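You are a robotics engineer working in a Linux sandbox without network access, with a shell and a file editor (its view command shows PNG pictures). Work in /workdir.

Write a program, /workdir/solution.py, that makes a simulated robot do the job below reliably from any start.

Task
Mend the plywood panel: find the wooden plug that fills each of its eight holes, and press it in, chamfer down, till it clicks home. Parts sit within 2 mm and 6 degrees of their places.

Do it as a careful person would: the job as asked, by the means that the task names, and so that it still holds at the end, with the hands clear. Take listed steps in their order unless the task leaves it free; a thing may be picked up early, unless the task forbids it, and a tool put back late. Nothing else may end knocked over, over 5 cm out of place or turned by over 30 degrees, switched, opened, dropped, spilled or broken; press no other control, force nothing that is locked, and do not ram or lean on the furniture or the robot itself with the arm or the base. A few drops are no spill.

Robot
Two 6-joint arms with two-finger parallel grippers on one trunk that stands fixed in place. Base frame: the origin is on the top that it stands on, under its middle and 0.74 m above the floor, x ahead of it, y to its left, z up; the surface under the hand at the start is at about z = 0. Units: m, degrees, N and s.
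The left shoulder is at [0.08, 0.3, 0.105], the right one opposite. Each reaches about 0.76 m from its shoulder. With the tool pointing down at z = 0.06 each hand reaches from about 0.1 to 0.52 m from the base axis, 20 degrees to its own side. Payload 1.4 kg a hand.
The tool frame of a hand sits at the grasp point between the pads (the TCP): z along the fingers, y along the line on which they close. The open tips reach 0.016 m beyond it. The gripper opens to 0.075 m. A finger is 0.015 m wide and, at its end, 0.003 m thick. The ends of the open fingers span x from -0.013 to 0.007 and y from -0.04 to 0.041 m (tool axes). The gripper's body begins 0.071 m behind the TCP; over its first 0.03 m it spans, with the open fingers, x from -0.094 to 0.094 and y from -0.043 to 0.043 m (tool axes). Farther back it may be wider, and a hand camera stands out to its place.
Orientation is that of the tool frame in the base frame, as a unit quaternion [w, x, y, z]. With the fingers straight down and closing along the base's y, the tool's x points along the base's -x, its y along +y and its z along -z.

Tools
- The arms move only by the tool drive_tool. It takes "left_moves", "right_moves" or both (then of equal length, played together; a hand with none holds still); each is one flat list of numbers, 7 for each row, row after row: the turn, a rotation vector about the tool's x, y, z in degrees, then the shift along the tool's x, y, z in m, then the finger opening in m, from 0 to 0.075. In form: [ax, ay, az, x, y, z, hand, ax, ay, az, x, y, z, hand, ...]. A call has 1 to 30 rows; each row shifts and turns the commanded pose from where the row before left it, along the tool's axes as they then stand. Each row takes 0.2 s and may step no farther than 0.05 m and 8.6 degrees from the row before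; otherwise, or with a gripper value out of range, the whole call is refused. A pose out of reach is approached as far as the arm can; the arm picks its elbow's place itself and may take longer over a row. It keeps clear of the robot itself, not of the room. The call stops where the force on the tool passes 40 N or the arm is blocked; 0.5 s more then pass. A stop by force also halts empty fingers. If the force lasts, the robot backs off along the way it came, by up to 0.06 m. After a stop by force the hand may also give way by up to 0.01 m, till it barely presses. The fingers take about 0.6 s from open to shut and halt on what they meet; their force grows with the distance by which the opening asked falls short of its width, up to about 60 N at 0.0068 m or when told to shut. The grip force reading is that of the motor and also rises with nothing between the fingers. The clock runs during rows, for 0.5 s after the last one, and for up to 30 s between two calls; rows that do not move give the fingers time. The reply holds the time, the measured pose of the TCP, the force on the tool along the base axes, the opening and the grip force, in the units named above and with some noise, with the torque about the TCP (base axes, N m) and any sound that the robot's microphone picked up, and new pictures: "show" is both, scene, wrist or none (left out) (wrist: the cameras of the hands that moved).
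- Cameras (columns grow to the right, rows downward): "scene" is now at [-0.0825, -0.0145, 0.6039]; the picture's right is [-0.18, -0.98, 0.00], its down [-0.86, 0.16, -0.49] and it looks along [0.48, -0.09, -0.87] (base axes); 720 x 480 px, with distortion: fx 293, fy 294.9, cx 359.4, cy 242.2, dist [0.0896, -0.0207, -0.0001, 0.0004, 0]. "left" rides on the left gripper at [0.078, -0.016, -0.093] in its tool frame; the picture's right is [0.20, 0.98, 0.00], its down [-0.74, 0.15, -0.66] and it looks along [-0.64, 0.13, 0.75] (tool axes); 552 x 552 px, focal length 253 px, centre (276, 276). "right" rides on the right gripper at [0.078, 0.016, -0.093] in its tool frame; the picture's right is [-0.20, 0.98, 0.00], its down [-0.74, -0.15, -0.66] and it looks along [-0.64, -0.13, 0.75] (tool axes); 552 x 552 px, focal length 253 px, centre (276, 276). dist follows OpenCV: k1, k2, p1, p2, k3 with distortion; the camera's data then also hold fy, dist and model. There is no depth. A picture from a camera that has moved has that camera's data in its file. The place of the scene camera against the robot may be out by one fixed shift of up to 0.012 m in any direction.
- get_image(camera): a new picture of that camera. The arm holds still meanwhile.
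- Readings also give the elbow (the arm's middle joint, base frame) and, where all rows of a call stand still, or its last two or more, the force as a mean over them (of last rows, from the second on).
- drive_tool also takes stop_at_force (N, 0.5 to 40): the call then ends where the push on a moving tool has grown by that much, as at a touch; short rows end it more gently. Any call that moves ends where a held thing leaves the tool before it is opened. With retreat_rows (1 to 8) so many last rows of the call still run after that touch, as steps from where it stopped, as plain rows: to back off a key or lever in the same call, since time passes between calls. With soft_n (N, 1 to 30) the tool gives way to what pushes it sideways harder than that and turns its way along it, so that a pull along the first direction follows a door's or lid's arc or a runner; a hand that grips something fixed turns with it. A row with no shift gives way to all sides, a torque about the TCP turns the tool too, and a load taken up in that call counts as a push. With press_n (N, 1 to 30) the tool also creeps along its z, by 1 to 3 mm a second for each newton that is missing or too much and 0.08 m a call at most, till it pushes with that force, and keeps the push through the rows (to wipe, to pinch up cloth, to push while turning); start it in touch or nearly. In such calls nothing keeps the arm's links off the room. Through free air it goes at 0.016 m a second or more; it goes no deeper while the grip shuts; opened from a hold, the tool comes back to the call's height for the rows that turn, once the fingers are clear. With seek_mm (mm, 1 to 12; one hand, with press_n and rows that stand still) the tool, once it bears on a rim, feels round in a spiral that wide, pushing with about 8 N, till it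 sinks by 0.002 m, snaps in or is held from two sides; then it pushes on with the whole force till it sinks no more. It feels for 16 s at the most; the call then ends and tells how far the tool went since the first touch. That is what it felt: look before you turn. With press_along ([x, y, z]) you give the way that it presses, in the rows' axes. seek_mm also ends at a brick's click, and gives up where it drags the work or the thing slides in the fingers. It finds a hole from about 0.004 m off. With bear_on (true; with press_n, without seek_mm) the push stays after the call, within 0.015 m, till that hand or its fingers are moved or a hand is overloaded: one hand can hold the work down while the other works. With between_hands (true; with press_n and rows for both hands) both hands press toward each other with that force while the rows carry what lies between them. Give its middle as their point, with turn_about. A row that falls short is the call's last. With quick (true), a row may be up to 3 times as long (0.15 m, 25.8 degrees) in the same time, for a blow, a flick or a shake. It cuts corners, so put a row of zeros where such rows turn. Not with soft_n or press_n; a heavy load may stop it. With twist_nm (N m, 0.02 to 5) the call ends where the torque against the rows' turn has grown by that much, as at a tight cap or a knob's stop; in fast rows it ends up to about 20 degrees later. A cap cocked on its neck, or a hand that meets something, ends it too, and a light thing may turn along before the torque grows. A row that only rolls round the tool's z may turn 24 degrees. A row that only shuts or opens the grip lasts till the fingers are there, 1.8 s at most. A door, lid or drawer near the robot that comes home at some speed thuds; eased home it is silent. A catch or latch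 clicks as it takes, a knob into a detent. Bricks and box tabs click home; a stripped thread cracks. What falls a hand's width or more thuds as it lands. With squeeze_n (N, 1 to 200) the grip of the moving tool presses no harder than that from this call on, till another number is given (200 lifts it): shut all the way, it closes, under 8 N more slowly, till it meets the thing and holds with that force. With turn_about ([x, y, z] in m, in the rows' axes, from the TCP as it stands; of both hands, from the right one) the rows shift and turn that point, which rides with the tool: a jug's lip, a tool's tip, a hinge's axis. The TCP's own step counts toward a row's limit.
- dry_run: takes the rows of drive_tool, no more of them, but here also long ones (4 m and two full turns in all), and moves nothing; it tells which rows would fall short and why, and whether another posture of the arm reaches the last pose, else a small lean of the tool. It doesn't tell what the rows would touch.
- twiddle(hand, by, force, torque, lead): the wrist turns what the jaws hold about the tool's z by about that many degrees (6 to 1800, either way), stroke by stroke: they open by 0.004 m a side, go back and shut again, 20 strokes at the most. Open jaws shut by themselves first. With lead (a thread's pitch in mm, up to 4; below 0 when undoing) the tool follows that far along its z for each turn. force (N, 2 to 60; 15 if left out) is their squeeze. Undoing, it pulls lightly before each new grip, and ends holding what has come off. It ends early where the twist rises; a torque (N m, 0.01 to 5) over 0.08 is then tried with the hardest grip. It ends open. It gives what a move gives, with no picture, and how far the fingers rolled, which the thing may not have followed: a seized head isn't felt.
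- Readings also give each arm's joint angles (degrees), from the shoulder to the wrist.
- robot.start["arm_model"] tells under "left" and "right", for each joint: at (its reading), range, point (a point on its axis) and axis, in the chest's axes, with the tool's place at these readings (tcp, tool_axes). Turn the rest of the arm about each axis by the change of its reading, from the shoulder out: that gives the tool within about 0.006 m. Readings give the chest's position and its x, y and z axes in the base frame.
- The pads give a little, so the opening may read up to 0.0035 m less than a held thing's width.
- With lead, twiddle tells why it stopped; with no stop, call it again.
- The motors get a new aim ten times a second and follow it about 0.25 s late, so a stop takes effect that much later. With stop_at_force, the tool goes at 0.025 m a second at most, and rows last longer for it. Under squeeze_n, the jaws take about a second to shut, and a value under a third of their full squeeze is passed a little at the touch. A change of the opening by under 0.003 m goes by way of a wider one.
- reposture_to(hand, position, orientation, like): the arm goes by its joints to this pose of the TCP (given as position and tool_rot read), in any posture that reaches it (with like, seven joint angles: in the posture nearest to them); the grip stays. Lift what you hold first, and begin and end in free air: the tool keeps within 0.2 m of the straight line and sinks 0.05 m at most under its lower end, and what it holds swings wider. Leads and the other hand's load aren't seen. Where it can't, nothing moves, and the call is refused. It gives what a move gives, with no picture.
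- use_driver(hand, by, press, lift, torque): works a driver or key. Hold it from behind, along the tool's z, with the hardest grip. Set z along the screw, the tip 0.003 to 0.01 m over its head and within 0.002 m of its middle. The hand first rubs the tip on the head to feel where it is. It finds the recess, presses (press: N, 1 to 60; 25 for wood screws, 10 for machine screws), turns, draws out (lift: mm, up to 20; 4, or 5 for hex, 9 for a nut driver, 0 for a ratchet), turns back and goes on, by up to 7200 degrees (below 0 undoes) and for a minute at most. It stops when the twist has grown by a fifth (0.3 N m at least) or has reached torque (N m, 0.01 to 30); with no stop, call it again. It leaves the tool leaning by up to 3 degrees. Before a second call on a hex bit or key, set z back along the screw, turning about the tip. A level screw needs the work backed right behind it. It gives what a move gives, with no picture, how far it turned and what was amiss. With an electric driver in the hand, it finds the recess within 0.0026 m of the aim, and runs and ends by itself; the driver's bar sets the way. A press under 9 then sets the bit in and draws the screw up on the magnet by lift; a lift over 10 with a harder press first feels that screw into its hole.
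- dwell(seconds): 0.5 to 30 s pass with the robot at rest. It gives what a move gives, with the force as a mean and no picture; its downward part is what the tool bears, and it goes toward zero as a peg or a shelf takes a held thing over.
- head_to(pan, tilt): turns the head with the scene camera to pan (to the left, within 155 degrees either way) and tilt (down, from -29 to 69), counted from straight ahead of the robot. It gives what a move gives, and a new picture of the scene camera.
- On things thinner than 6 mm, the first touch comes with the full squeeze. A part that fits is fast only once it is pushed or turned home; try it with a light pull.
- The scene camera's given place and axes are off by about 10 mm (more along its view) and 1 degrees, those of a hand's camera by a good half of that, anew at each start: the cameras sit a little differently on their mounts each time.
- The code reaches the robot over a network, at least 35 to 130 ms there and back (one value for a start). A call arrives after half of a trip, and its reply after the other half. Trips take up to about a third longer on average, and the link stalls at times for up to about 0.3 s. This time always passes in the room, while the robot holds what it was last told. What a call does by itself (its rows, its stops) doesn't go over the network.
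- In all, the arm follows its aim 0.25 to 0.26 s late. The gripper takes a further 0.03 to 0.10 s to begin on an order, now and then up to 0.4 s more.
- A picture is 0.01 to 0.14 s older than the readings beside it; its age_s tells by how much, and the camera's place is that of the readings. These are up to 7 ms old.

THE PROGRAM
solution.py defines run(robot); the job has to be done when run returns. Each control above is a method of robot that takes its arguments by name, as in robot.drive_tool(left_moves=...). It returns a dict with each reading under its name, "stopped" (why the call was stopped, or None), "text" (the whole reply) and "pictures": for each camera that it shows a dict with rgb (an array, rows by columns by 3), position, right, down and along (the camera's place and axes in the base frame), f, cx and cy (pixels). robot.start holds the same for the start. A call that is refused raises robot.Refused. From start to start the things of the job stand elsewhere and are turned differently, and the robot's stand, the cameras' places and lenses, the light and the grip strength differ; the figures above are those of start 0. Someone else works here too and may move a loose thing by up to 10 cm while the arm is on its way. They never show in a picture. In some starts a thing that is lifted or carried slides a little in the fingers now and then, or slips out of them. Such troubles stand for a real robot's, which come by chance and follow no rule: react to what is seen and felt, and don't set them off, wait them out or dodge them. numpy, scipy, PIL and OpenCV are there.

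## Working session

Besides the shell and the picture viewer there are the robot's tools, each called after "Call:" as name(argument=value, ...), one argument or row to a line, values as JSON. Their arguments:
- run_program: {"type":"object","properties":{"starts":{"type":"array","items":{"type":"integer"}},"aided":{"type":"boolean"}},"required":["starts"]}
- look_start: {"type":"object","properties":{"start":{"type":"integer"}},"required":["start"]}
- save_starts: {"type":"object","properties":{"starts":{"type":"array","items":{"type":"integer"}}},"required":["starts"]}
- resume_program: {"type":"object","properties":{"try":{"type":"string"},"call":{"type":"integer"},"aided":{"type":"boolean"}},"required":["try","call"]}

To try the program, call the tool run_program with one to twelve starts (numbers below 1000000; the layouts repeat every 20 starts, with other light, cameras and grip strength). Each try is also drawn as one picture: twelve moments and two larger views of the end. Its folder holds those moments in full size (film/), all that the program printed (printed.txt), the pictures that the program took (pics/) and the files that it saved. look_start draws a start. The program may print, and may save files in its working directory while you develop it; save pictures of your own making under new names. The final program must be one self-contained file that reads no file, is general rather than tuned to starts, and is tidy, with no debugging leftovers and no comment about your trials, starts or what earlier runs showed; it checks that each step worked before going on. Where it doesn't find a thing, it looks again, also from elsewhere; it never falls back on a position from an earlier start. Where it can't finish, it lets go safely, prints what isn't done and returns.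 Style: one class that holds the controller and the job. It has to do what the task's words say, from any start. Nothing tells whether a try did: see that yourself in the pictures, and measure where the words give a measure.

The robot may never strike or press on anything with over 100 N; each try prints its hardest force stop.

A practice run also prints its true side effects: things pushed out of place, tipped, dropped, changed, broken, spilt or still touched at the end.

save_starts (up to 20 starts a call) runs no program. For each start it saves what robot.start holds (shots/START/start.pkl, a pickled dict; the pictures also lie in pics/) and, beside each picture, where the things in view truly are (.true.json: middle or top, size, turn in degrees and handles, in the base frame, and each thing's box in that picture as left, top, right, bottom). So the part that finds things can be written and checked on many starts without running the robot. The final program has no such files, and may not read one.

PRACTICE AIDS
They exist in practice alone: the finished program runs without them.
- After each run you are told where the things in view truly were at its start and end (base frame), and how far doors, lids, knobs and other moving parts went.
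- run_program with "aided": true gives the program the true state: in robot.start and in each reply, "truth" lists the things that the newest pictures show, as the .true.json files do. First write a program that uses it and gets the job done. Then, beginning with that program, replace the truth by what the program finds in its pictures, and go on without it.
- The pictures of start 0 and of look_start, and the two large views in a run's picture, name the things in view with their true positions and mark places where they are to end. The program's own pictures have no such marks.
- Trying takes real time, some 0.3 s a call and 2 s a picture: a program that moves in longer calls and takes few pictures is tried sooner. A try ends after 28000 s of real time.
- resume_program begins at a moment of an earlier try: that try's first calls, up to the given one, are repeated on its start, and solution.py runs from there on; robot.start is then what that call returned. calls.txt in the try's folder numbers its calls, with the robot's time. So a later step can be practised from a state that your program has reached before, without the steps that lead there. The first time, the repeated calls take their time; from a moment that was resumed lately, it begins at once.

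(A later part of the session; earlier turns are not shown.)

View /workdir/m0.png

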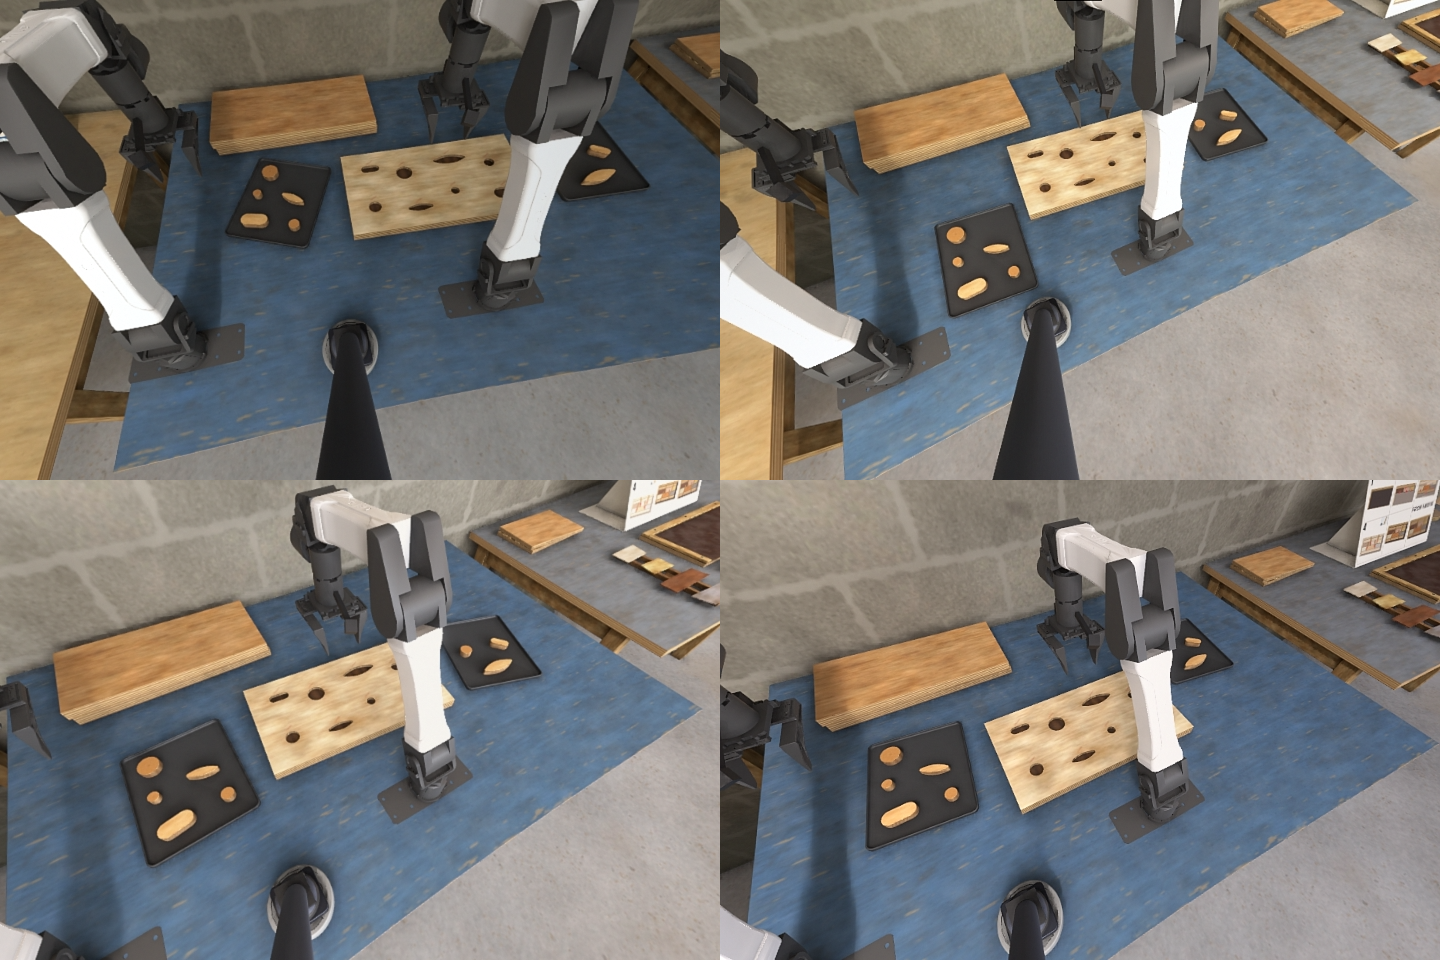

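View /workdir/m8.png

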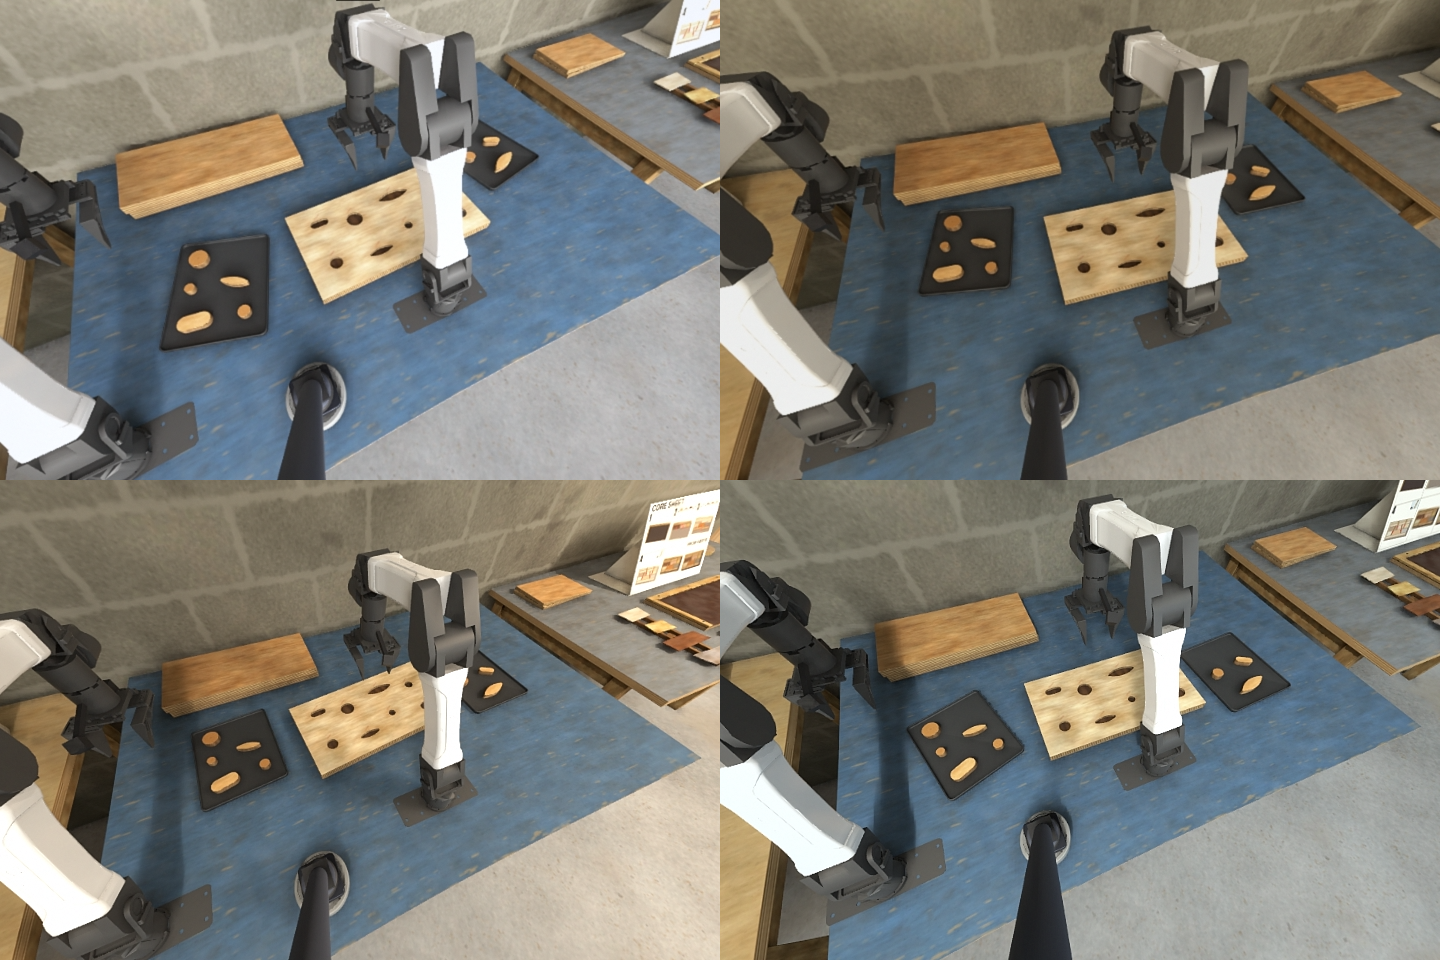

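```bash
cd /workdir; python3 -c "
import json,pickle
import numpy as np, cv2
D=[pickle.load(open(f'shots/{s}/start.pkl','rb'))['pictures'] for s in range(20)]
a=[cv2.resize(D[s]['left']['rgb'][0:280,0:280],None,fx=2.5,fy=2.5,interpolation=cv2.INTER_CUBIC) for s in (0,3)]
b=[cv2.resize(D[s]['right']['rgb'][0:280,272:552],None,fx=2.5,fy=2.5,interpolation=cv2.INTER_CUBIC) for s in (1,3)]
cv2.imwrite('z.png',np.vstack([np.hstack(a),np.hstack(b)])[:,:,::-1])
"
```

```text
(no output)
```

View /workdir/z.png

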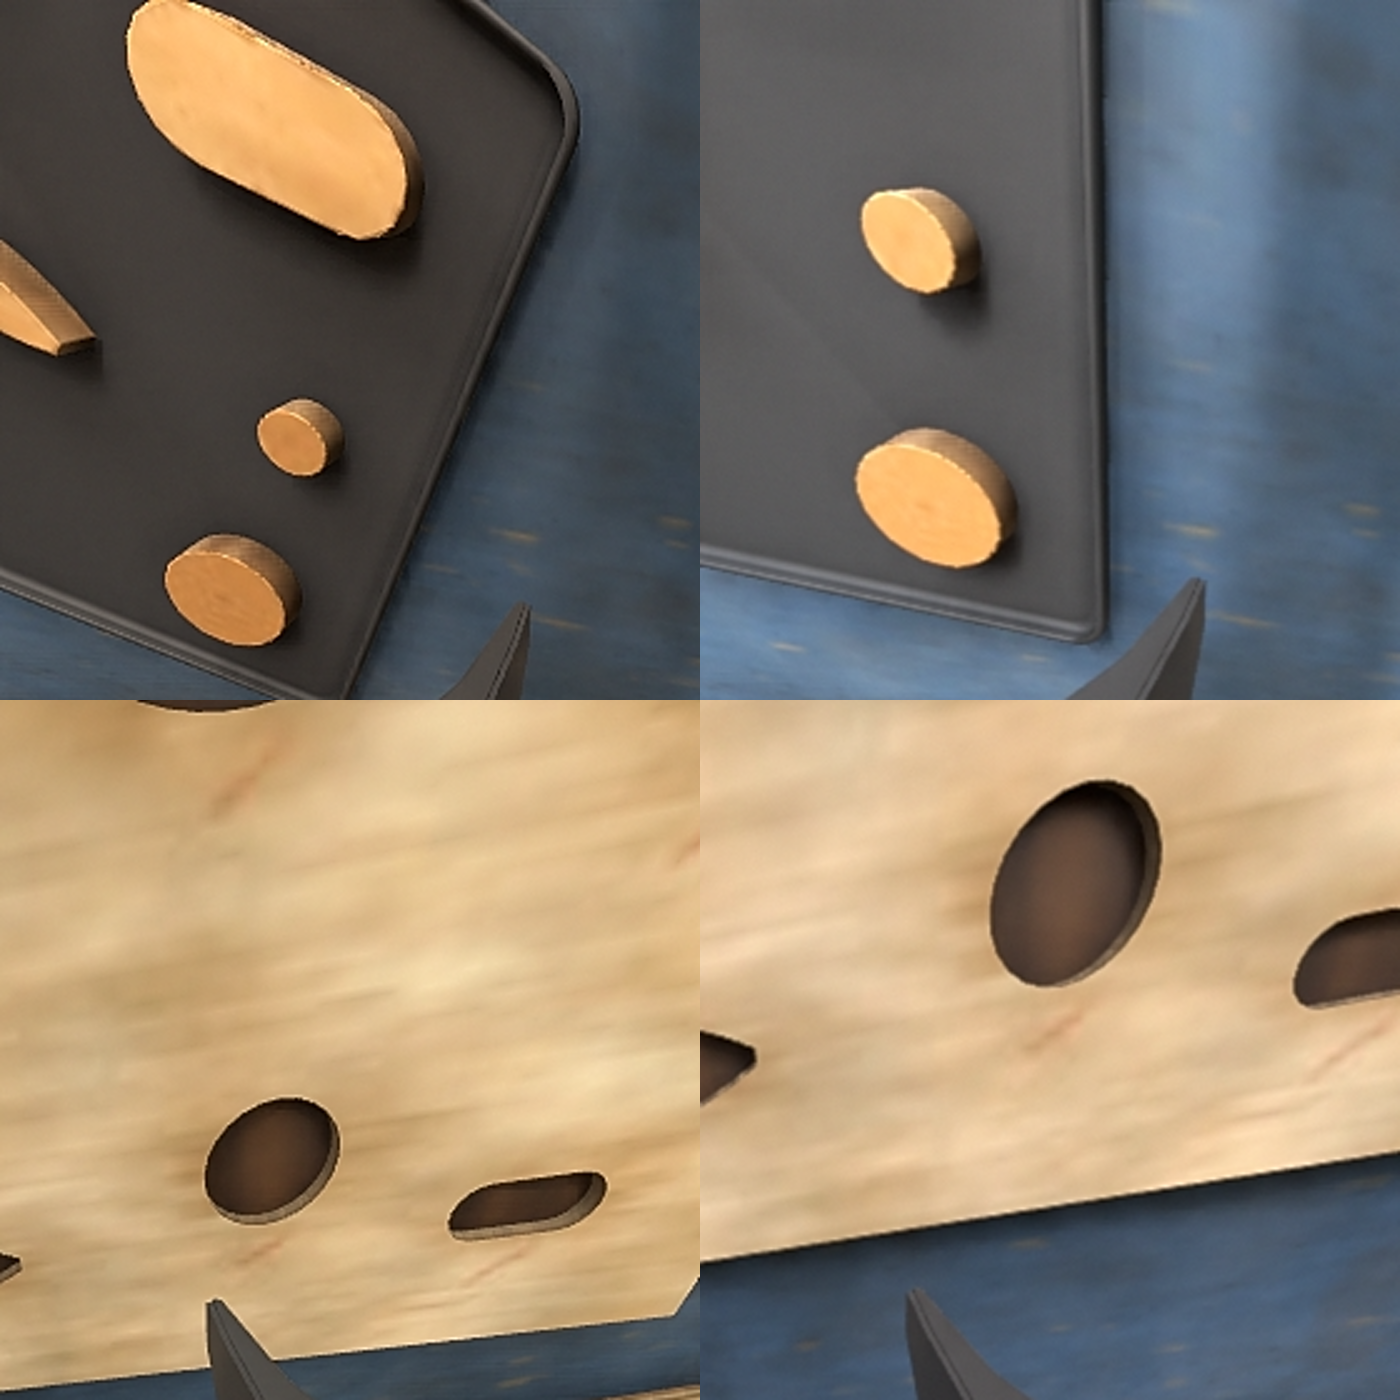

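```bash
mkdir -p /workdir/dev && cd /workdir && cat > dev/lib0.py <<'EOF'
import numpy as np, pickle, time, os
from scipy.spatial.transform import Rotation as Rot
DOWN=np.diag([-1.,1.,-1.])
def Rz(a): return Rot.from_euler('z',a,degrees=True).as_matrix()
def Ry(a): return Rot.from_euler('y',a,degrees=True).as_matrix()
def Rx(a): return Rot.from_euler('x',a,degrees=True).as_matrix()
def q2R(q): return Rot.from_quat([q[1],q[2],q[3],q[0]]).as_matrix()
def rv(R): return np.degrees(Rot.from_matrix(R).as_rotvec())
np.set_printoptions(precision=4,suppress=True,linewidth=200)
class X:
    def __init__(s,robot):
        s.r=robot; s.last=robot.start; s.log=[('start',robot.start)]
        s.cmd={h:[np.array(s.last[h+'_position']),q2R(s.last[h+'_tool_rot'])] for h in ('left','right')}
        s.open={h:s.last[h+'_opening'] for h in ('left','right')}
    def pose(s,h): return np.array(s.last[h+'_position']),q2R(s.last[h+'_tool_rot'])
    def rows(s,h,p,R,o,step=0.04,ang=8,hold=0):
        p0,R0=s.cmd[h]
        d=np.asarray(p)-p0; w=rv(R0.T@R)
        n=max(1,int(np.ceil(max(np.linalg.norm(d)/step,np.linalg.norm(w)/ang))))
        out=[];Rk=R0
        for k in range(n):
            out+=list(w/n)+list(Rk.T@d/n)+[o]
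            Rk=Rk@Rot.from_rotvec(np.radians(w/n)).as_matrix()
        out+=[0,0,0,0,0,0,o]*hold
        return [float(v) for v in out]
    def go(s,h,p,R=None,o=None,tag='',step=0.04,ang=8,hold=0,**kw):
        if R is None: R=s.cmd[h][1]
        if o is None: o=min(s.open[h],0.075)
        rows=s.rows(h,p,R,o,step,ang,hold)
        s.last=s.r.drive_tool(**{h+'_moves':rows},**kw)
        s.cmd[h]=[np.array(p,float),R]; s.open[h]=o
        s.note(h,tag)
        return s.last
    def note(s,h,tag):
        s.log.append((tag,s.last))
        pm,Rm=s.pose(h);p,R=s.cmd[h]
        print(len(s.log)-1,tag,'t=%.1f'%s.last['time'],'p',pm,'err',np.round((pm-p)*1000,1),'rot',np.round(rv(Rm@R.T),2),'F',s.last[h+'_wrist_force'],'o',s.last[h+'_opening'],s.last[h+'_grasp_force'],'q',s.last[h+'_joint angles'],s.last['stopped'] or '')
    def pic(s,h,tag=''):
        r=s.r.get_image(camera=h); s.log.append((tag,r)); return r
    def save(s): pickle.dump(s.log,open('log.pkl','wb'))
EOF
cat > dev/e1.py <<'EOF'
def run(robot):
    x=X(robot);h='right'
    print(os.getcwd(), robot.start.get('truth'))
    p0=x.cmd[h][0].copy()
    x.go(h,p0,tag='zero'); x.go(h,p0,tag='zero'); x.go(h,p0,tag='zero')
    print(x.last['text'])
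    x.go(h,[0.30,-0.28,0.2],DOWN,tag='a',show='wrist')
    print(x.last['text']); print(x.last.keys())
    x.go(h,[0.30,-0.28,0.2],DOWN,tag='zero',show='wrist')
    x.go(h,[0.30,-0.28,0.2],DOWN,tag='zero')
    for i in range(5): x.go(h,[0.30+0.001*(i+1),-0.28,0.2],tag='+x')
    for i in range(5): x.go(h,[0.305-0.002*(i+1),-0.28,0.2],tag='-x')
    for i in range(5): x.go(h,[0.295,-0.28+0.002*(i+1),0.2],tag='+y')
    for i in range(5): x.go(h,[0.295,-0.27-0.002*(i+1),0.2],tag='-y')
    for i in range(5): x.go(h,[0.295,-0.28,0.2+0.002*(i+1)],tag='+z')
    for i in range(5): x.go(h,[0.295,-0.28,0.21-0.002*(i+1)],tag='-z')
    x.go(h,[0.42,-0.28,0.2],DOWN,tag='b',show='wrist')
    x.go(h,[0.40,-0.28,0.2],Ry(25)@DOWN,tag='c',show='wrist')
    x.go(h,[0.35,-0.28,0.15],Ry(-25)@DOWN,tag='d',show='wrist')
    x.go(h,[0.35,-0.28,0.15],Rz(80)@DOWN,tag='e',show='wrist')
    x.go(h,[0.35,-0.28,0.15],Rz(0)@DOWN,tag='f',show='wrist')
    x.go(h,[0.35,-0.28,0.15],Rz(-80)@DOWN,tag='g',show='wrist')
    x.go(h,[0.35,-0.28,0.06],Rz(-80)@DOWN,tag='h',show='wrist')
    x.go(h,[0.35,-0.28,0.15],Rz(-80)@DOWN,o=0.0,tag='i',show='both',hold=3)
    x.save()
EOF
cat dev/lib0.py dev/e1.py > solution.py
```

```text
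(no output)
```

Call:
run_program(
  starts=[0],
  aided=true,
)

```text
start 0: the program ran to its end; ended at 43 s after 44 calls; force stops 1, the hardest at 40 N; side effects: none; picture: runs/002_start0/film.png
truly, at the start (base frame, m): plywood panel middle [0.353, -0.269, 0.012], turned -91.0 degrees; small boat plug middle [0.374, 0.083, 0.012], turned -125.0 degrees; tiny round plug middle [0.404, 0.167, 0.012], turned -111.0 degrees; large oval plug middle [0.327, 0.176, 0.012], turned -103.0 degrees; small oval plug middle [0.367, -0.696, 0.012], turned -126.0 degrees; large round plug middle [0.469, 0.134, 0.012], turned -111.0 degrees; large boat plug middle [0.291, -0.652, 0.012], turned -79.0 degrees; small round plug middle [0.298, 0.085, 0.012], turned -111.0 degrees; plug tray middle [0.383, 0.111, 0.006], turned -111.0 degrees; sound board middle [0.666, 0.054, 0.036], turned -90.0 degrees; plug tray middle [0.363, -0.654, 0.006], turned -91.0 degrees; sound board middle [0.67, 0.051, 0.012], turned -89.0 degrees
truly, at the end (base frame, m): plywood panel middle [0.354, -0.269, 0.012], turned -91.0 degrees; medium round plug middle [0.364, -0.599, 0.012], turned -91.0 degrees; small boat plug middle [0.374, 0.083, 0.012], turned -125.0 degrees; tiny round plug middle [0.404, 0.167, 0.012], turned -111.0 degrees; large oval plug middle [0.327, 0.176, 0.012], turned -103.0 degrees; small oval plug middle [0.367, -0.696, 0.012], turned -126.0 degrees; large round plug middle [0.469, 0.134, 0.012], turned -111.0 degrees; large boat plug middle [0.291, -0.652, 0.012], turned -79.0 degrees; small round plug middle [0.298, 0.085, 0.012], turned -111.0 degrees; plug tray middle [0.383, 0.111, 0.006], turned -111.0 degrees; sound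 board middle [0.666, 0.054, 0.036], turned -90.0 degrees; sound board middle [0.67, 0.051, 0.012], turned -89.0 degrees; plug tray middle [0.363, -0.654, 0.006], turned -91.0 degrees
2.8, 87.9, 89.8, 2.9] 
31 +z t=24.0 p [ 0.326  -0.2839  0.1758] err [ 31.   -3.9 -34.2] rot [ 0.23 -0.11  0.  ] F [1.0, -0.2, 0.6] o 0.0749 0.1 q [2.9, 9.3, 0.0, 82.9, 87.7, 89.8, 2.9] 
32 -z t=24.7 p [ 0.3261 -0.2845  0.1753] err [ 31.1  -4.5 -32.7] rot [ 0.34 -0.11  0.  ] F [-1.8, 0.6, -1.6] o 0.0749 0.1 q [2.7, 9.4, 0.0, 82.9, 87.6, 89.7, 2.7] 
33 -z t=25.5 p [ 0.3262 -0.2845  0.1753] err [ 31.2  -4.5 -30.7] rot [ 0.23 -0.11  0.  ] F [-0.7, -0.7, 0.7] o 0.0749 0.0 q [2.7, 9.4, 0.0, 82.9, 87.6, 89.8, 2.7] 
34 -z t=26.2 p [ 0.326  -0.2845  0.174 ] err [ 31.   -4.5 -30. ] rot [ 0.23 -0.11  0.  ] F [0.8, 0.7, 0.8] o 0.0749 0.2 q [2.7, 9.3, 0.0, 83.3, 87.3, 89.8, 2.7] 
35 -z t=27.0 p [ 0.326  -0.2847  0.1714] err [ 31.   -4.7 -30.6] rot [0.23 0.11 0.  ] F [1.2, 1.2, 0.6] o 0.0749 0.1 q [2.7, 9.3, 0.0, 83.9, 86.8, 89.8, 2.7] 
36 -z t=27.7 p [ 0.3261 -0.2848  0.1687] err [ 31.1  -4.8 -31.3] rot [0.23 0.23 0.  ] F [2.7, 0.4, 1.5] o 0.0749 0.1 q [2.7, 9.3, 0.0, 84.6, 86.2, 89.8, 2.7] 
37 b t=28.6 p [ 0.3665 -0.2838  0.1666] err [-53.5  -3.8 -33.4] rot [ 0.23 -0.23  0.  ] F [-3.2, 0.3, -2.1] o 0.0749 0.1 q [2.5, 18.3, 0.0, 73.8, 87.7, 89.8, 2.5] 
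38 c t=29.4 p [ 0.3666 -0.2839  0.1665] err [-33.4  -3.9 -33.5] rot [  0.34 -25.34  -0.08] F [0.5, -0.1, -0.4] o 0.0749 0.0 q [2.5, 18.2, 0.0, 73.8, 87.6, 89.8, 2.5] 
39 d t=31.4 p [ 0.3425 -0.2842  0.1008] err [ -7.5  -4.2 -49.2] rot [ -0.02 -24.8    0.11] F [3.2, -2.4, 2.3] o 0.0749 0.1 q [4.8, -32.3, 0.0, 144.9, 17.7, 93.6, 2.9] 
40 e t=34.2 p [ 0.3412 -0.2848  0.0986] err [ -8.8  -4.8 -51.4] rot [  0.35 -25.03  -0.55] F [-3.9, -1.0, -2.7] o 0.0749 0.1 q [14.9, -16.3, 0.0, 128.8, 43.2, 96.0, -65.9] 
41 f t=36.9 p [ 0.3418 -0.2854  0.1   ] err [ -8.2  -5.4 -50. ] rot [ -0.12 -25.07   0.46] F [-2.4, 1.3, -1.7] o 0.0749 0.0 q [3.4, -11.0, 0.0, 121.1, 44.8, 91.4, 2.6] 
42 g t=39.7 p [ 0.3416 -0.2843  0.0996] err [ -8.4  -4.3 -50.4] rot [ -0.11 -24.94   0.38] F [1.6, -0.5, 1.4] o 0.0749 0.0 q [-7.1, -17.7, 0.0, 129.6, 43.3, 87.1, 73.1] 
43 h t=41.2 p [ 0.3811 -0.2856  0.0524] err [31.1 -5.6 -7.6] rot [  0.59 -28.29   0.2 ] F [-0.2, -0.2, 0.1] o 0.0748 0.1 q [-7.1, -7.8, 0.0, 134.7, 25.0, 86.0, 73.6] stopped in row 3 (right hand): the force on the tool passed its limit at 40 N (the readings are from after the stop); the commanded pose is now the measured one
44 i t=43.0 p [ 0.3359 -0.2867  0.1281] err [-14.1  -6.7 -21.9] rot [  0.38 -26.89   0.17] F [0.2, 1.3, -1.1] o 0.0 45.8 q [-8.5, -21.2, 0.0, 126.2, 48.4, 85.9, 72.5]
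```

```bash
cd /workdir; ls runs runs/002_start0 runs/002_start0/pics; head -c 6500 runs/002_start0/printed.txt | cut -c1-900 | tail -n +2; head -5 runs/002_start0/calls.txt | cut -c1-300
```

```text
runs:
002_start0

runs/002_start0:
calls.txt
film
film.png
log.pkl
pics
printed.txt
solution.py

runs/002_start0/pics:
000_left.json
000_left.png
000_right.json
000_right.png
000_scene.json
000_scene.png
004_right.json
004_right.png
005_right.json
005_right.png
042_right.json
042_right.png
043_right.json
043_right.png
044_right.json
044_right.png
046_right.json
046_right.png
047_right.json
047_right.png
049_right.json
049_right.png
050_right.json
050_right.png
051_right.json
051_right.png
051_scene.json
051_scene.png
1 zero t=0.8 p [ 0.3963 -0.2961  0.1224] err [0.  0.2 0. ] rot [ 0.   -0.    0.11] F [0.8, -0.1, 0.3] o 0.0749 0.0 q [0.5, 25.8, 0.0, 73.7, 82.0, 89.7, 0.3] 
2 zero t=1.6 p [ 0.3963 -0.2961  0.1224] err [0.  0.2 0. ] rot [ 0.   -0.    0.11] F [-0.7, 0.4, -0.5] o 0.0749 0.1 q [0.5, 25.8, 0.0, 73.7, 82.0, 89.7, 0.3] 
3 zero t=2.3 p [ 0.3963 -0.2961  0.1224] err [0.  0.2 0. ] rot [ 0.   -0.    0.11] F [-0.1, -0.4, 0.8] o 0.0749 0.0 q [0.5, 25.8, 0.0, 73.7, 82.0, 89.7, 0.3] 
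time: 2.3
left_position: [0.3972, 0.296, 0.1199]
left_tool_rot: [-0.006, 0.001, 1.0, -0.003]
left_wrist_force: [0.1, -0.1, 0.1]
left_mean force: [-0.12, -0.33, 0.09]
left_moment: [-0.01, 0.03, 0.01]
left_opening: 0.075
left_grasp_force: 0.0
left_joint angles: [0.5, 25.2, 0.0, 75.0, 80.5, 89.7, 0.4]
left_elbow: [0.1936, 0.2988, 0.3441]
right_position: [0.3963, -0.2961, 0.1224]
right_tool_rot: [-0.013, -0.003, 1.0, 0.003]
right_wrist_force: [-0.1, -0.4, 0.8]
right_mean force: [0.08, -0.08, 0.07]
right_moment: [-0.03, 0.03, 0.01]
right_opening: 0.0749
right_grasp_force: 0.0
right_joint angles: [0.5, 25.8, 0.0, 73.7, 82.0, 89.7, 0.3]
right_elbow: [0.1963, -0.2988, 0.3433]
right joints allow a turn about the tool's z of: [120.0, -120.0]
chest position: [0.0001, 0.0002, 0.1051]
chest axes: [[1.0, 0.0, 0.0], [0.0, 1.0, 0.0], [0.0, 0.0, 1.0]]
head pan, tilt: [-10.6, 60.8]
4 a t=3.6 p [ 0.3341 -0.2859  0.1722] err [ 34.1  -5.9 -27.8] rot [0.23 0.34 0.23] F [2.4, -1.1, 0.9] o 0.0749 0.1 q [2.4, 11.5, 0.0, 81.2, 87.7, 89.8, 2.2] 
time: 3.6
left_position: [0.3972, 0.296, 0.1199]
left_tool_rot: [-0.006, 0.001, 1.0, -0.003]
left_wrist_force: [0.3, 0.1, 0.4]
left_moment: [0.01, -0.04, -0.01]
left_opening: 0.075
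left_grasp_force: 0.0
left_joint angles: [0.5, 25.2, 0.0, 75.0, 80.5, 89.7, 0.4]
left_elbow: [0.1936, 0.2988, 0.3441]
right_position: [0.3341, -0.2859, 0.1722]
right_tool_rot: [-0.003, -0.002, 1.0, 0.002]
right_wrist_force: [2.4, -1.1, 0.9]
right_moment: [0.03, -0.01, 0.01]
right_opening: 0.0749
right_grasp_force: 0.1
right_joint angles: [2.4, 11.5, 0.0, 81.2, 87.7, 89.8, 2.2]
right_elbow: [0.1333, -0.2986, 0.3648]
right hand out of reach, approached as far as the arm can: row 3 (row 3: joint 4 at its end (1 is at the shoulder); short by 0.011 m and 0.0 degrees)
right joints allow a turn about the tool's z of: [120.0, -120.0]
chest position: [0.0001, 0.0002, 0.1051]
chest axes: [[1.0, 0.0, 0.0], [0.0, 1.0, 0.0], [0.0, 0.0, 1.0]]
head pan, tilt: [-10.6, 60.8]
dict_keys(['stopped', 'text', 'time', 'left_position', 'left_tool_rot', 'left_wrist_force', 'left_moment', 'left_opening', 'left_grasp_force', 'left_joint angles', 'left_elbow', 'right_position', 'right_tool_rot', 'right_wrist_force', 'right_moment', 'right_opening', 'right_grasp_force', 'right_joint angles', 'right_elbow', 'right hand out of reach, approached as far as the arm can', "right joints allow a turn about the tool's z of", 'chest position', 'chest axes', 'head pan, tilt', 'truth', 'pictures'])
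5 zero t=4.3 p [ 0.3341 -0.2859  0.1722] err [ 34.1  -5.9 -27.8] rot [0.23 0.34 0.23] F [1.5, -0.2, 0.5] o 0.0749 0.0 q [2.4, 11.5, 0.0, 81.2, 87.7, 89.8, 2.2] 
6 zero t=5.1 p [ 0.3341 -0.2859  0.1722] err [ 34.1  -5.9 -27.8] rot [0.23 0.34 0.23] F [1.8, -0.5, 0.9] o 0.0749 0.2 q [2.4, 11.5, 0.0, 81.2, 87.7, 89.8, 2.2] 
7 +x t=5.9 p [ 0.3341 -0.286   0.1722] err [ 33.1  -6.  -27.8] rot [0.23 0.34 0.23] F [-0.6, 0.5, -1.6] o 0.0749 0.0 q [2.4, 11.5, 0.0, 81.2, 87.7, 89.8, 2.2] 
8 +x t=6.6 p [ 0.3342 -0.2859  0.1722] err [ 32.2  -5.9 -27.8] rot [0.23 0.34 0.23] F [-0.1, 0.0, -0.6] o 0.0749 0.2 q [2.4, 11.5, 0.0, 81.2, 87.7, 89.8, 2.2] 
9 +x t=7.3 p [ 0.3342 -0.2853  0.1727] err [ 31.2  -5.3 -27.3] rot [0.23 0.34 0.23] F [-0.5, -1.1, -1.1] o 0.0749 0.1 q [2.6, 11.5, 0.0, 81.1, 87.8, 89.8, 2.3] 
10 +x t=8.1 p [ 0.3346 -0.2855  0.1727] err [ 30.6  -5.5 -27.3] rot [0.23 0.34 0.23] F [-2.4, 0.0, -0.7] o 0.0749 0.0 q [2.5, 11.6, 0.0, 81.0, 87.8, 89.8, 2.3] 
11 +x t=8.8 p [ 0.3361 -0.2856  0.1729] err [ 31.1  -5.6 -27.1] rot [0.23 0.34 0.23] F [-1.8, -0.7, -1.5] o 0.0749 0.1 q [2.5, 11.9, 0.0, 80.6, 87.8, 89.8, 2.3] 
12 -x t=9.6 p [ 0.3361 -0.2854  0.173 ] err [ 33.1  -5.4 -27. ] rot [0.23 0.23 0.23] F [0.3, -0.1, 0.9] o 0.0749 0.0 q [2.5, 11.8, 0.0, 80.6, 87.8, 89.8, 2.3] 
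13 -x t=10.4 p [ 0.3335 -0.2851  0.1719] err [ 32.5  -5.1 -28.1] rot [0.23 0.46 0.23] F [2.3, -1.0, 1.5] o 0.0749 0.0 q [2.6, 11.4, 0.0, 81.4, 87.7, 89.8, 2.3] 
14 -x t=11.1 p [ 0.3312 -0.2854  0.1726] err [ 32.2  -5.4 -27.4] rot [0.23 0.46 0.23] F [2.0, -0.3, 1.4] o 0.0749 0.1 q [2.6, 10.9, 0.0, 81.9, 87.7, 89.8, 2.3] 
15 -x t=11.9 p [ 0.3296 -0.2863  0.1724] err [ 32.6  -6.3 -27.6] rot [0.23 0.57 0.11] F [4.9, 0.0, 4.0] o 0.0749 0.0 q [2.4, 10.6, 0.0, 82.3, 87.7, 89.8, 2.3] 
16
1 0.8 s drive_tool
2 1.6 s drive_tool
3 2.3 s drive_tool
4 3.6 s drive_tool
5 4.3 s drive_tool
```

```bash
cd /workdir; ls runs/002_start0/film; python3 -c "
import cv2,numpy as np
a=[cv2.imread(f'runs/002_start0/pics/{n}_right.png') for n in ('043','049','050','051')]
cv2.imwrite('z.png',np.vstack([np.hstack(a[:2]),np.hstack(a[2:])]))
import pickle
L=pickle.load(open('runs/002_start0/log.pkl','rb'))
print(L[-1][1]['truth'][:2])
"
```

```text
00_0s.png
01_5s.png
02_10s.png
03_10s.png
04_16s.png
05_21s.png
06_26s.png
07_31s.png
08_37s.png
09_37s.png
10_43s.png
11_43s.png
[{'name': 'plywood panel', 'centre': [0.354, -0.269, 0.012], 'size': [0.44, 0.24, 0.024], 'yaw': -91.0, 'tilt': 0, 'foot_top_z': [0.0, 0.024]}, {'name': 'medium round plug', 'centre': [0.364, -0.599, 0.012], 'size': [0.03, 0.03, 0.016], 'yaw': -91.0, 'tilt': 0, 'foot_top_z': [0.004, 0.02]}]
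```

View /workdir/runs/002_start0/film.png

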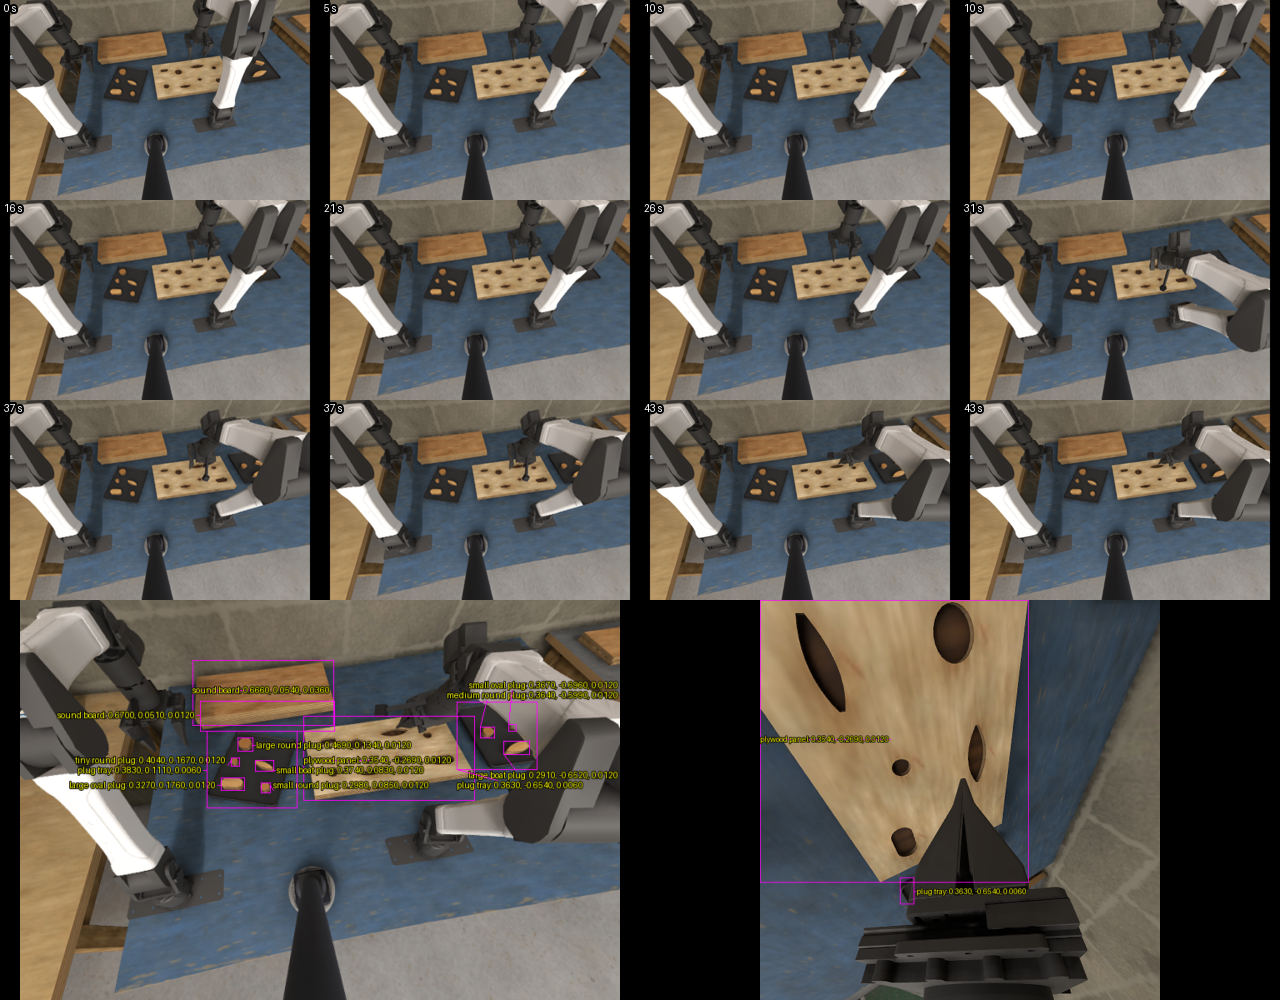

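View /workdir/z.png

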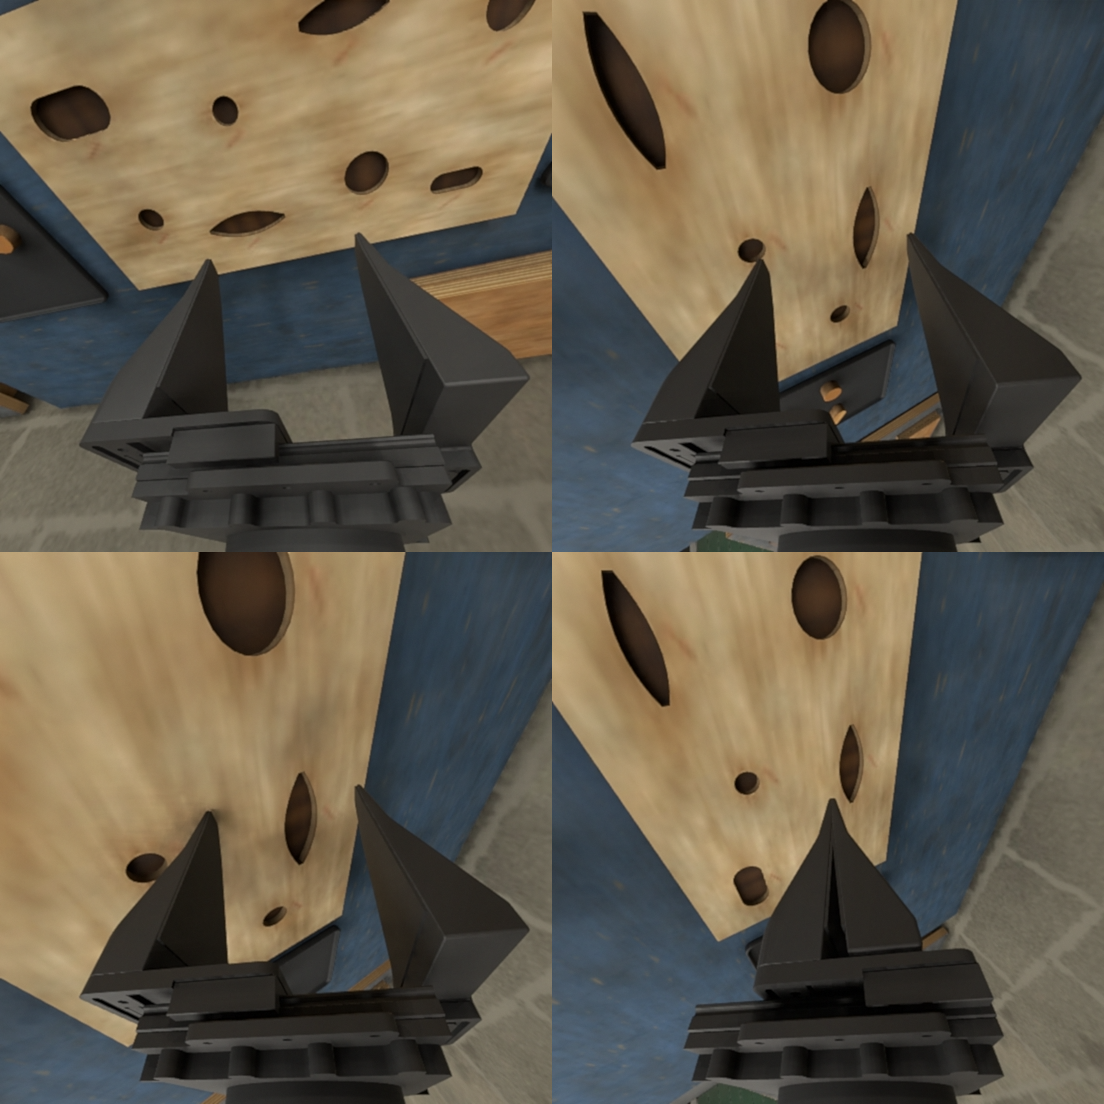

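```bash
cd /workdir; cat > dev/kin.py <<'EOF'
import numpy as np
from scipy.spatial.transform import Rotation as Rot
def expm(v):
    v=np.asarray(v,float); t=np.linalg.norm(v)
    if t<1e-12: return np.eye(3)
    k=v/t; K=np.array([[0,-k[2],k[1]],[k[2],0,-k[0]],[-k[1],k[0],0]])
    return np.eye(3)+np.sin(t)*K+(1-np.cos(t))*K@K
class Kin:
    def __init__(s,start,h):
        m=start['arm_model'][h]; s.idx=[0,1,3,4,5,6]
        c=np.array([0,0,0.105])
        s.at=np.array(m['at'])[s.idx]; s.rng=np.array(m['range'])[s.idx]
        s.pt=np.array(m['point'])[s.idx]+c; s.ax=np.array(m['axis'])[s.idx]; s.ax/=np.linalg.norm(s.ax,axis=1)[:,None]
        s.tcp=np.array(m['tcp'])+c; s.R0=Rot.from_matrix(np.array(m['tool_axes']).T).as_matrix()
    def fk(s,q,jac=False):
        R=np.eye(3);t=np.zeros(3);P=[];A=[]
        for i in range(6):
            P.append(R@s.pt[i]+t);A.append(R@s.ax[i])
            Ri=expm(s.ax[i]*np.radians(q[i]-s.at[i]))
            t=R@(s.pt[i]-Ri@s.pt[i])+t; R=R@Ri
        p=R@s.tcp+t; R=R@s.R0
        if jac:
            A=np.array(A);P=np.array(P)
            return p,R,np.vstack([np.cross(A,p-P).T,A.T])
        return p,R
    def ik(s,p,R,q=None):
        q=s.at.copy() if q is None else np.array(q,float)
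        for i in range(60):
            pp,RR,J=s.fk(q,True)
            e=np.r_[p-pp,0.3*Rot.from_matrix(R@RR.T).as_rotvec()]
            if np.linalg.norm(e)<1e-5: break
            J[3:]*=0.3
            d=np.linalg.solve(J.T@J+1e-5*np.eye(6),J.T@e)
            d*=min(1,0.4/np.abs(d).max())
            q+=np.degrees(d)
        ok=np.linalg.norm(e)<1e-4
        margin=min((q-s.rng[:,0]).min(),(s.rng[:,1]-q).min())
        return q,(margin if ok else -99)
EOF
cat > dev/t1.py <<'EOF'
import pickle,sys
sys.path.insert(0,'dev')
from lib0 import *; from kin import *
L=pickle.load(open('runs/002_start0/log.pkl','rb'))
K=Kin(L[0][1],'right')
for i in (0,4,39,40,42,43):
    r=L[i][1]; q=np.array(r['right_joint angles'])[K.idx]
    p,R=K.fk(q); print(p-r['right_position'],rv(R@q2R(r['right_tool_rot']).T))
# reach for tilt outward, roll
for z in (0.02,0.07,0.12,0.2):
  for tilt in (0,10,20,30,40):
    s=''
    for roll in (0,45,90,110):
        ok=[]
        for r in np.arange(0.08,0.75,0.01):
            q,m=K.ik(np.array([0.06+r,-0.3,z]),Ry(-tilt)@Rz(roll)@DOWN)
            if m>2 and q[2]>15: ok.append(r)
        s+='  roll %3d: %s'%(roll,'%.2f-%.2f'%(min(ok),max(ok)) if ok else '   -     ')
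    print(z,tilt,s)
EOF
python3 dev/t1.py
```

```text
[-0.0002  0.0003  0.    ] [-0.0502  0.0092 -0.0399]
[ 0.0001 -0.0004 -0.    ] [-0.0409  0.0608 -0.037 ]
[ 0.     -0.0003 -0.0002] [-0.0584 -0.0006  0.0736]
[-0.0001  0.0002 -0.0002] [-0.0006  0.0464  0.0548]
[ 0.0001  0.0001 -0.0001] [-0.0761 -0.0256  0.0258]
[-0.0001 -0.0002  0.0003] [-0.011  -0.0639  0.0848]
0.02 0   roll   0: 0.08-0.46  roll  45: 0.08-0.47  roll  90: 0.08-0.50  roll 110: 0.08-0.52
0.02 10   roll   0: 0.08-0.50  roll  45: 0.08-0.52  roll  90: 0.08-0.55  roll 110: 0.08-0.56
0.02 20   roll   0: 0.08-0.55  roll  45: 0.08-0.56  roll  90: 0.08-0.59  roll 110: 0.08-0.61
0.02 30   roll   0: 0.08-0.59  roll  45: 0.08-0.60  roll  90: 0.08-0.63  roll 110: 0.08-0.65
0.02 40   roll   0: 0.11-0.64  roll  45: 0.08-0.65  roll  90: 0.08-0.67  roll 110: 0.08-0.69
0.07 0   roll   0: 0.08-0.43  roll  45: 0.08-0.44  roll  90: 0.08-0.47  roll 110: 0.08-0.48
0.07 10   roll   0: 0.08-0.48  roll  45: 0.08-0.50  roll  90: 0.08-0.53  roll 110: 0.08-0.55
0.07 20   roll   0: 0.08-0.53  roll  45: 0.08-0.54  roll  90: 0.08-0.57  roll 110: 0.08-0.59
0.07 30   roll   0: 0.08-0.57  roll  45: 0.08-0.59  roll  90: 0.09-0.62  roll 110: 0.10-0.64
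0.07 40   roll   0: 0.08-0.62  roll  45: 0.09-0.63  roll  90: 0.11-0.66  roll 110: 0.12-0.68
0.12 0   roll   0: 0.08-0.38  roll  45: 0.08-0.39  roll  90: 0.11-0.42  roll 110: 0.12-0.43
0.12 10   roll   0: 0.08-0.45  roll  45: 0.08-0.46  roll  90: 0.09-0.50  roll 110: 0.11-0.51
0.12 20   roll   0: 0.08-0.50  roll  45: 0.08-0.52  roll  90: 0.09-0.55  roll 110: 0.10-0.57
0.12 30   roll   0: 0.08-0.55  roll  45: 0.08-0.56  roll  90: 0.10-0.60  roll 110: 0.12-0.62
0.12 40   roll   0: 0.08-0.60  roll  45: 0.10-0.61  roll  90: 0.12-0.64  roll 110: 0.13-0.66
0.2 0   roll   0:    -       roll  45:    -       roll  90:    -       roll 110:    -     
0.2 10   roll   0: 0.19-0.32  roll  45: 0.19-0.34  roll  90: 0.21-0.39  roll 110: 0.22-0.41
0.2 20   roll   0: 0.13-0.43  roll  45: 0.13-0.45  roll  90: 0.15-0.49  roll 110: 0.16-0.51
0.2 30   roll   0: 0.09-0.50  roll  45: 0.11-0.51  roll  90: 0.13-0.55  roll 110: 0.14-0.57
0.2 40   roll   0: 0.08-0.55  roll  45: 0.11-0.57  roll  90: 0.14-0.60  roll 110: 0.15-0.62
```

```bash
cd /workdir; cat > dev/lib1.py <<'EOF'
class Y(X):
    def __init__(s,robot):
        super().__init__(robot); s.K={h:Kin(robot.start,h) for h in ('left','right')}
    def q(s,h): return np.array(s.last[h+'_joint angles'])[s.K[h].idx]
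    def feasible(s,h,p,R):
        p0,R0=s.pose(h); q=s.q(h); w=Rot.from_matrix(R0.T@R).as_rotvec()
        for t in np.linspace(0,1,9)[1:]:
            q,m=s.K[h].ik(p0+t*(np.asarray(p)-p0),R0@expm(t*w),q)
            if m<1.5 or q[2]<12: return False
        return True
    def to(s,h,p,R=None,tag='',**kw):
        if R is None: R=s.cmd[h][1]
        if not s.feasible(h,p,R): print('infeasible',tag,p); return None
        r=s.go(h,p,R,tag=tag,**kw)
        if r['stopped'] or 'out of reach' in r['text'] or 'press_n' in kw:
            s.cmd[h]=list(s.pose(h))
        return r
def truth(r,name): return [t for t in r['truth'] if t['name']==name]
def orient(h,p,roll,lean):
    b=np.array([0.06,-0.3 if h=='right' else 0.3]); az=np.degrees(np.arctan2(p[1]-b[1],p[0]-b[0]))
    return Rz(az)@Ry(-lean)@Rz(roll)@DOWN
EOF
cat > dev/e2.py <<'EOF'
def run(robot):
    x=Y(robot);h='right'
    c=np.array(truth(robot.start,'plywood panel')[0]['centre']);c[2]=0
    V=[(0.05,0,0.14,0,0),(0.05,0.1,0.13,0,5),(0.05,-0.1,0.13,0,5),(0.0,-0.1,0.10,-45,0),(0,-0.1,0.10,-90,0),(0,-0.12,0.06,-90,0),(0,0,0.06,-90,0),(-0.05,0,0.12,-90,0),(0.05,-0.05,0.12,-90,0),(0.03,-0.05,0.2,-90,20),
       (0.05,0,0.12,-45,0),(0.06,0.05,0.07,0,0),(0.05,0.05,0.12,45,0),(0.0,0.12,0.12,80,0),(0.0,0.15,0.06,75,0),(0.0,0.02,0.06,90,0),(-0.06,0.05,0.08,90,0),(0.06,0.05,0.08,90,0),(0.03,0.08,0.2,80,20),
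       (0.10,0,0.2,0,20),(0.1,0.1,0.1,0,20),(0.1,-0.1,0.1,0,20),(0.0,0.0,0.08,0,-15),(0.05,0,0.14,0,0)]
    for dx,dy,z,roll,lean in V:
        p=c+[dx,dy,z]
        x.to(h,p,orient(h,p,roll,lean),tag='panel',show='wrist',hold=1)
    for t in truth(robot.start,'plug tray'):
        if t['centre'][1]<-0.3:
            c=np.array(t['centre']);c[2]=0
            for dx,dy,z,roll,lean in [(0,0.03,0.13,0,20),(0,0,0.08,0,20),(0,0,0.08,-45,20),(0,0,0.06,-80,15),(-0.06,0,0.05,-60,10),(0,0.05,0.13,0,20)]:
                p=c+[dx,dy,z]
                x.to(h,p,orient(h,p,roll,lean),tag='rtray',show='wrist',hold=1)
    h='left'
    for t in truth(robot.start,'plug tray'):
        if t['centre'][1]>-0.3:
            c=np.array(t['centre']);c[2]=0
            for dx,dy,z,roll,lean in [(0.03,0.03,0.12,0,0),(0.05,0,0.08,0,0),(0,0,0.08,-45,0),(0,-0.03,0.06,-60,0),(-0.06,0,0.05,-60,0),(0.05,0.03,0.05,0,0),(0,-0.1,0.1,-30,10),(0,-0.2,0.1,-20,20)]:
                p=c+[dx,dy,z]
                x.to(h,p,orient(h,p,roll,lean),tag='ltray',show='wrist',hold=1)
    x.save()
EOF
cat dev/lib0.py dev/kin.py dev/lib1.py dev/e2.py > solution.py
```

```text
(no output)
```

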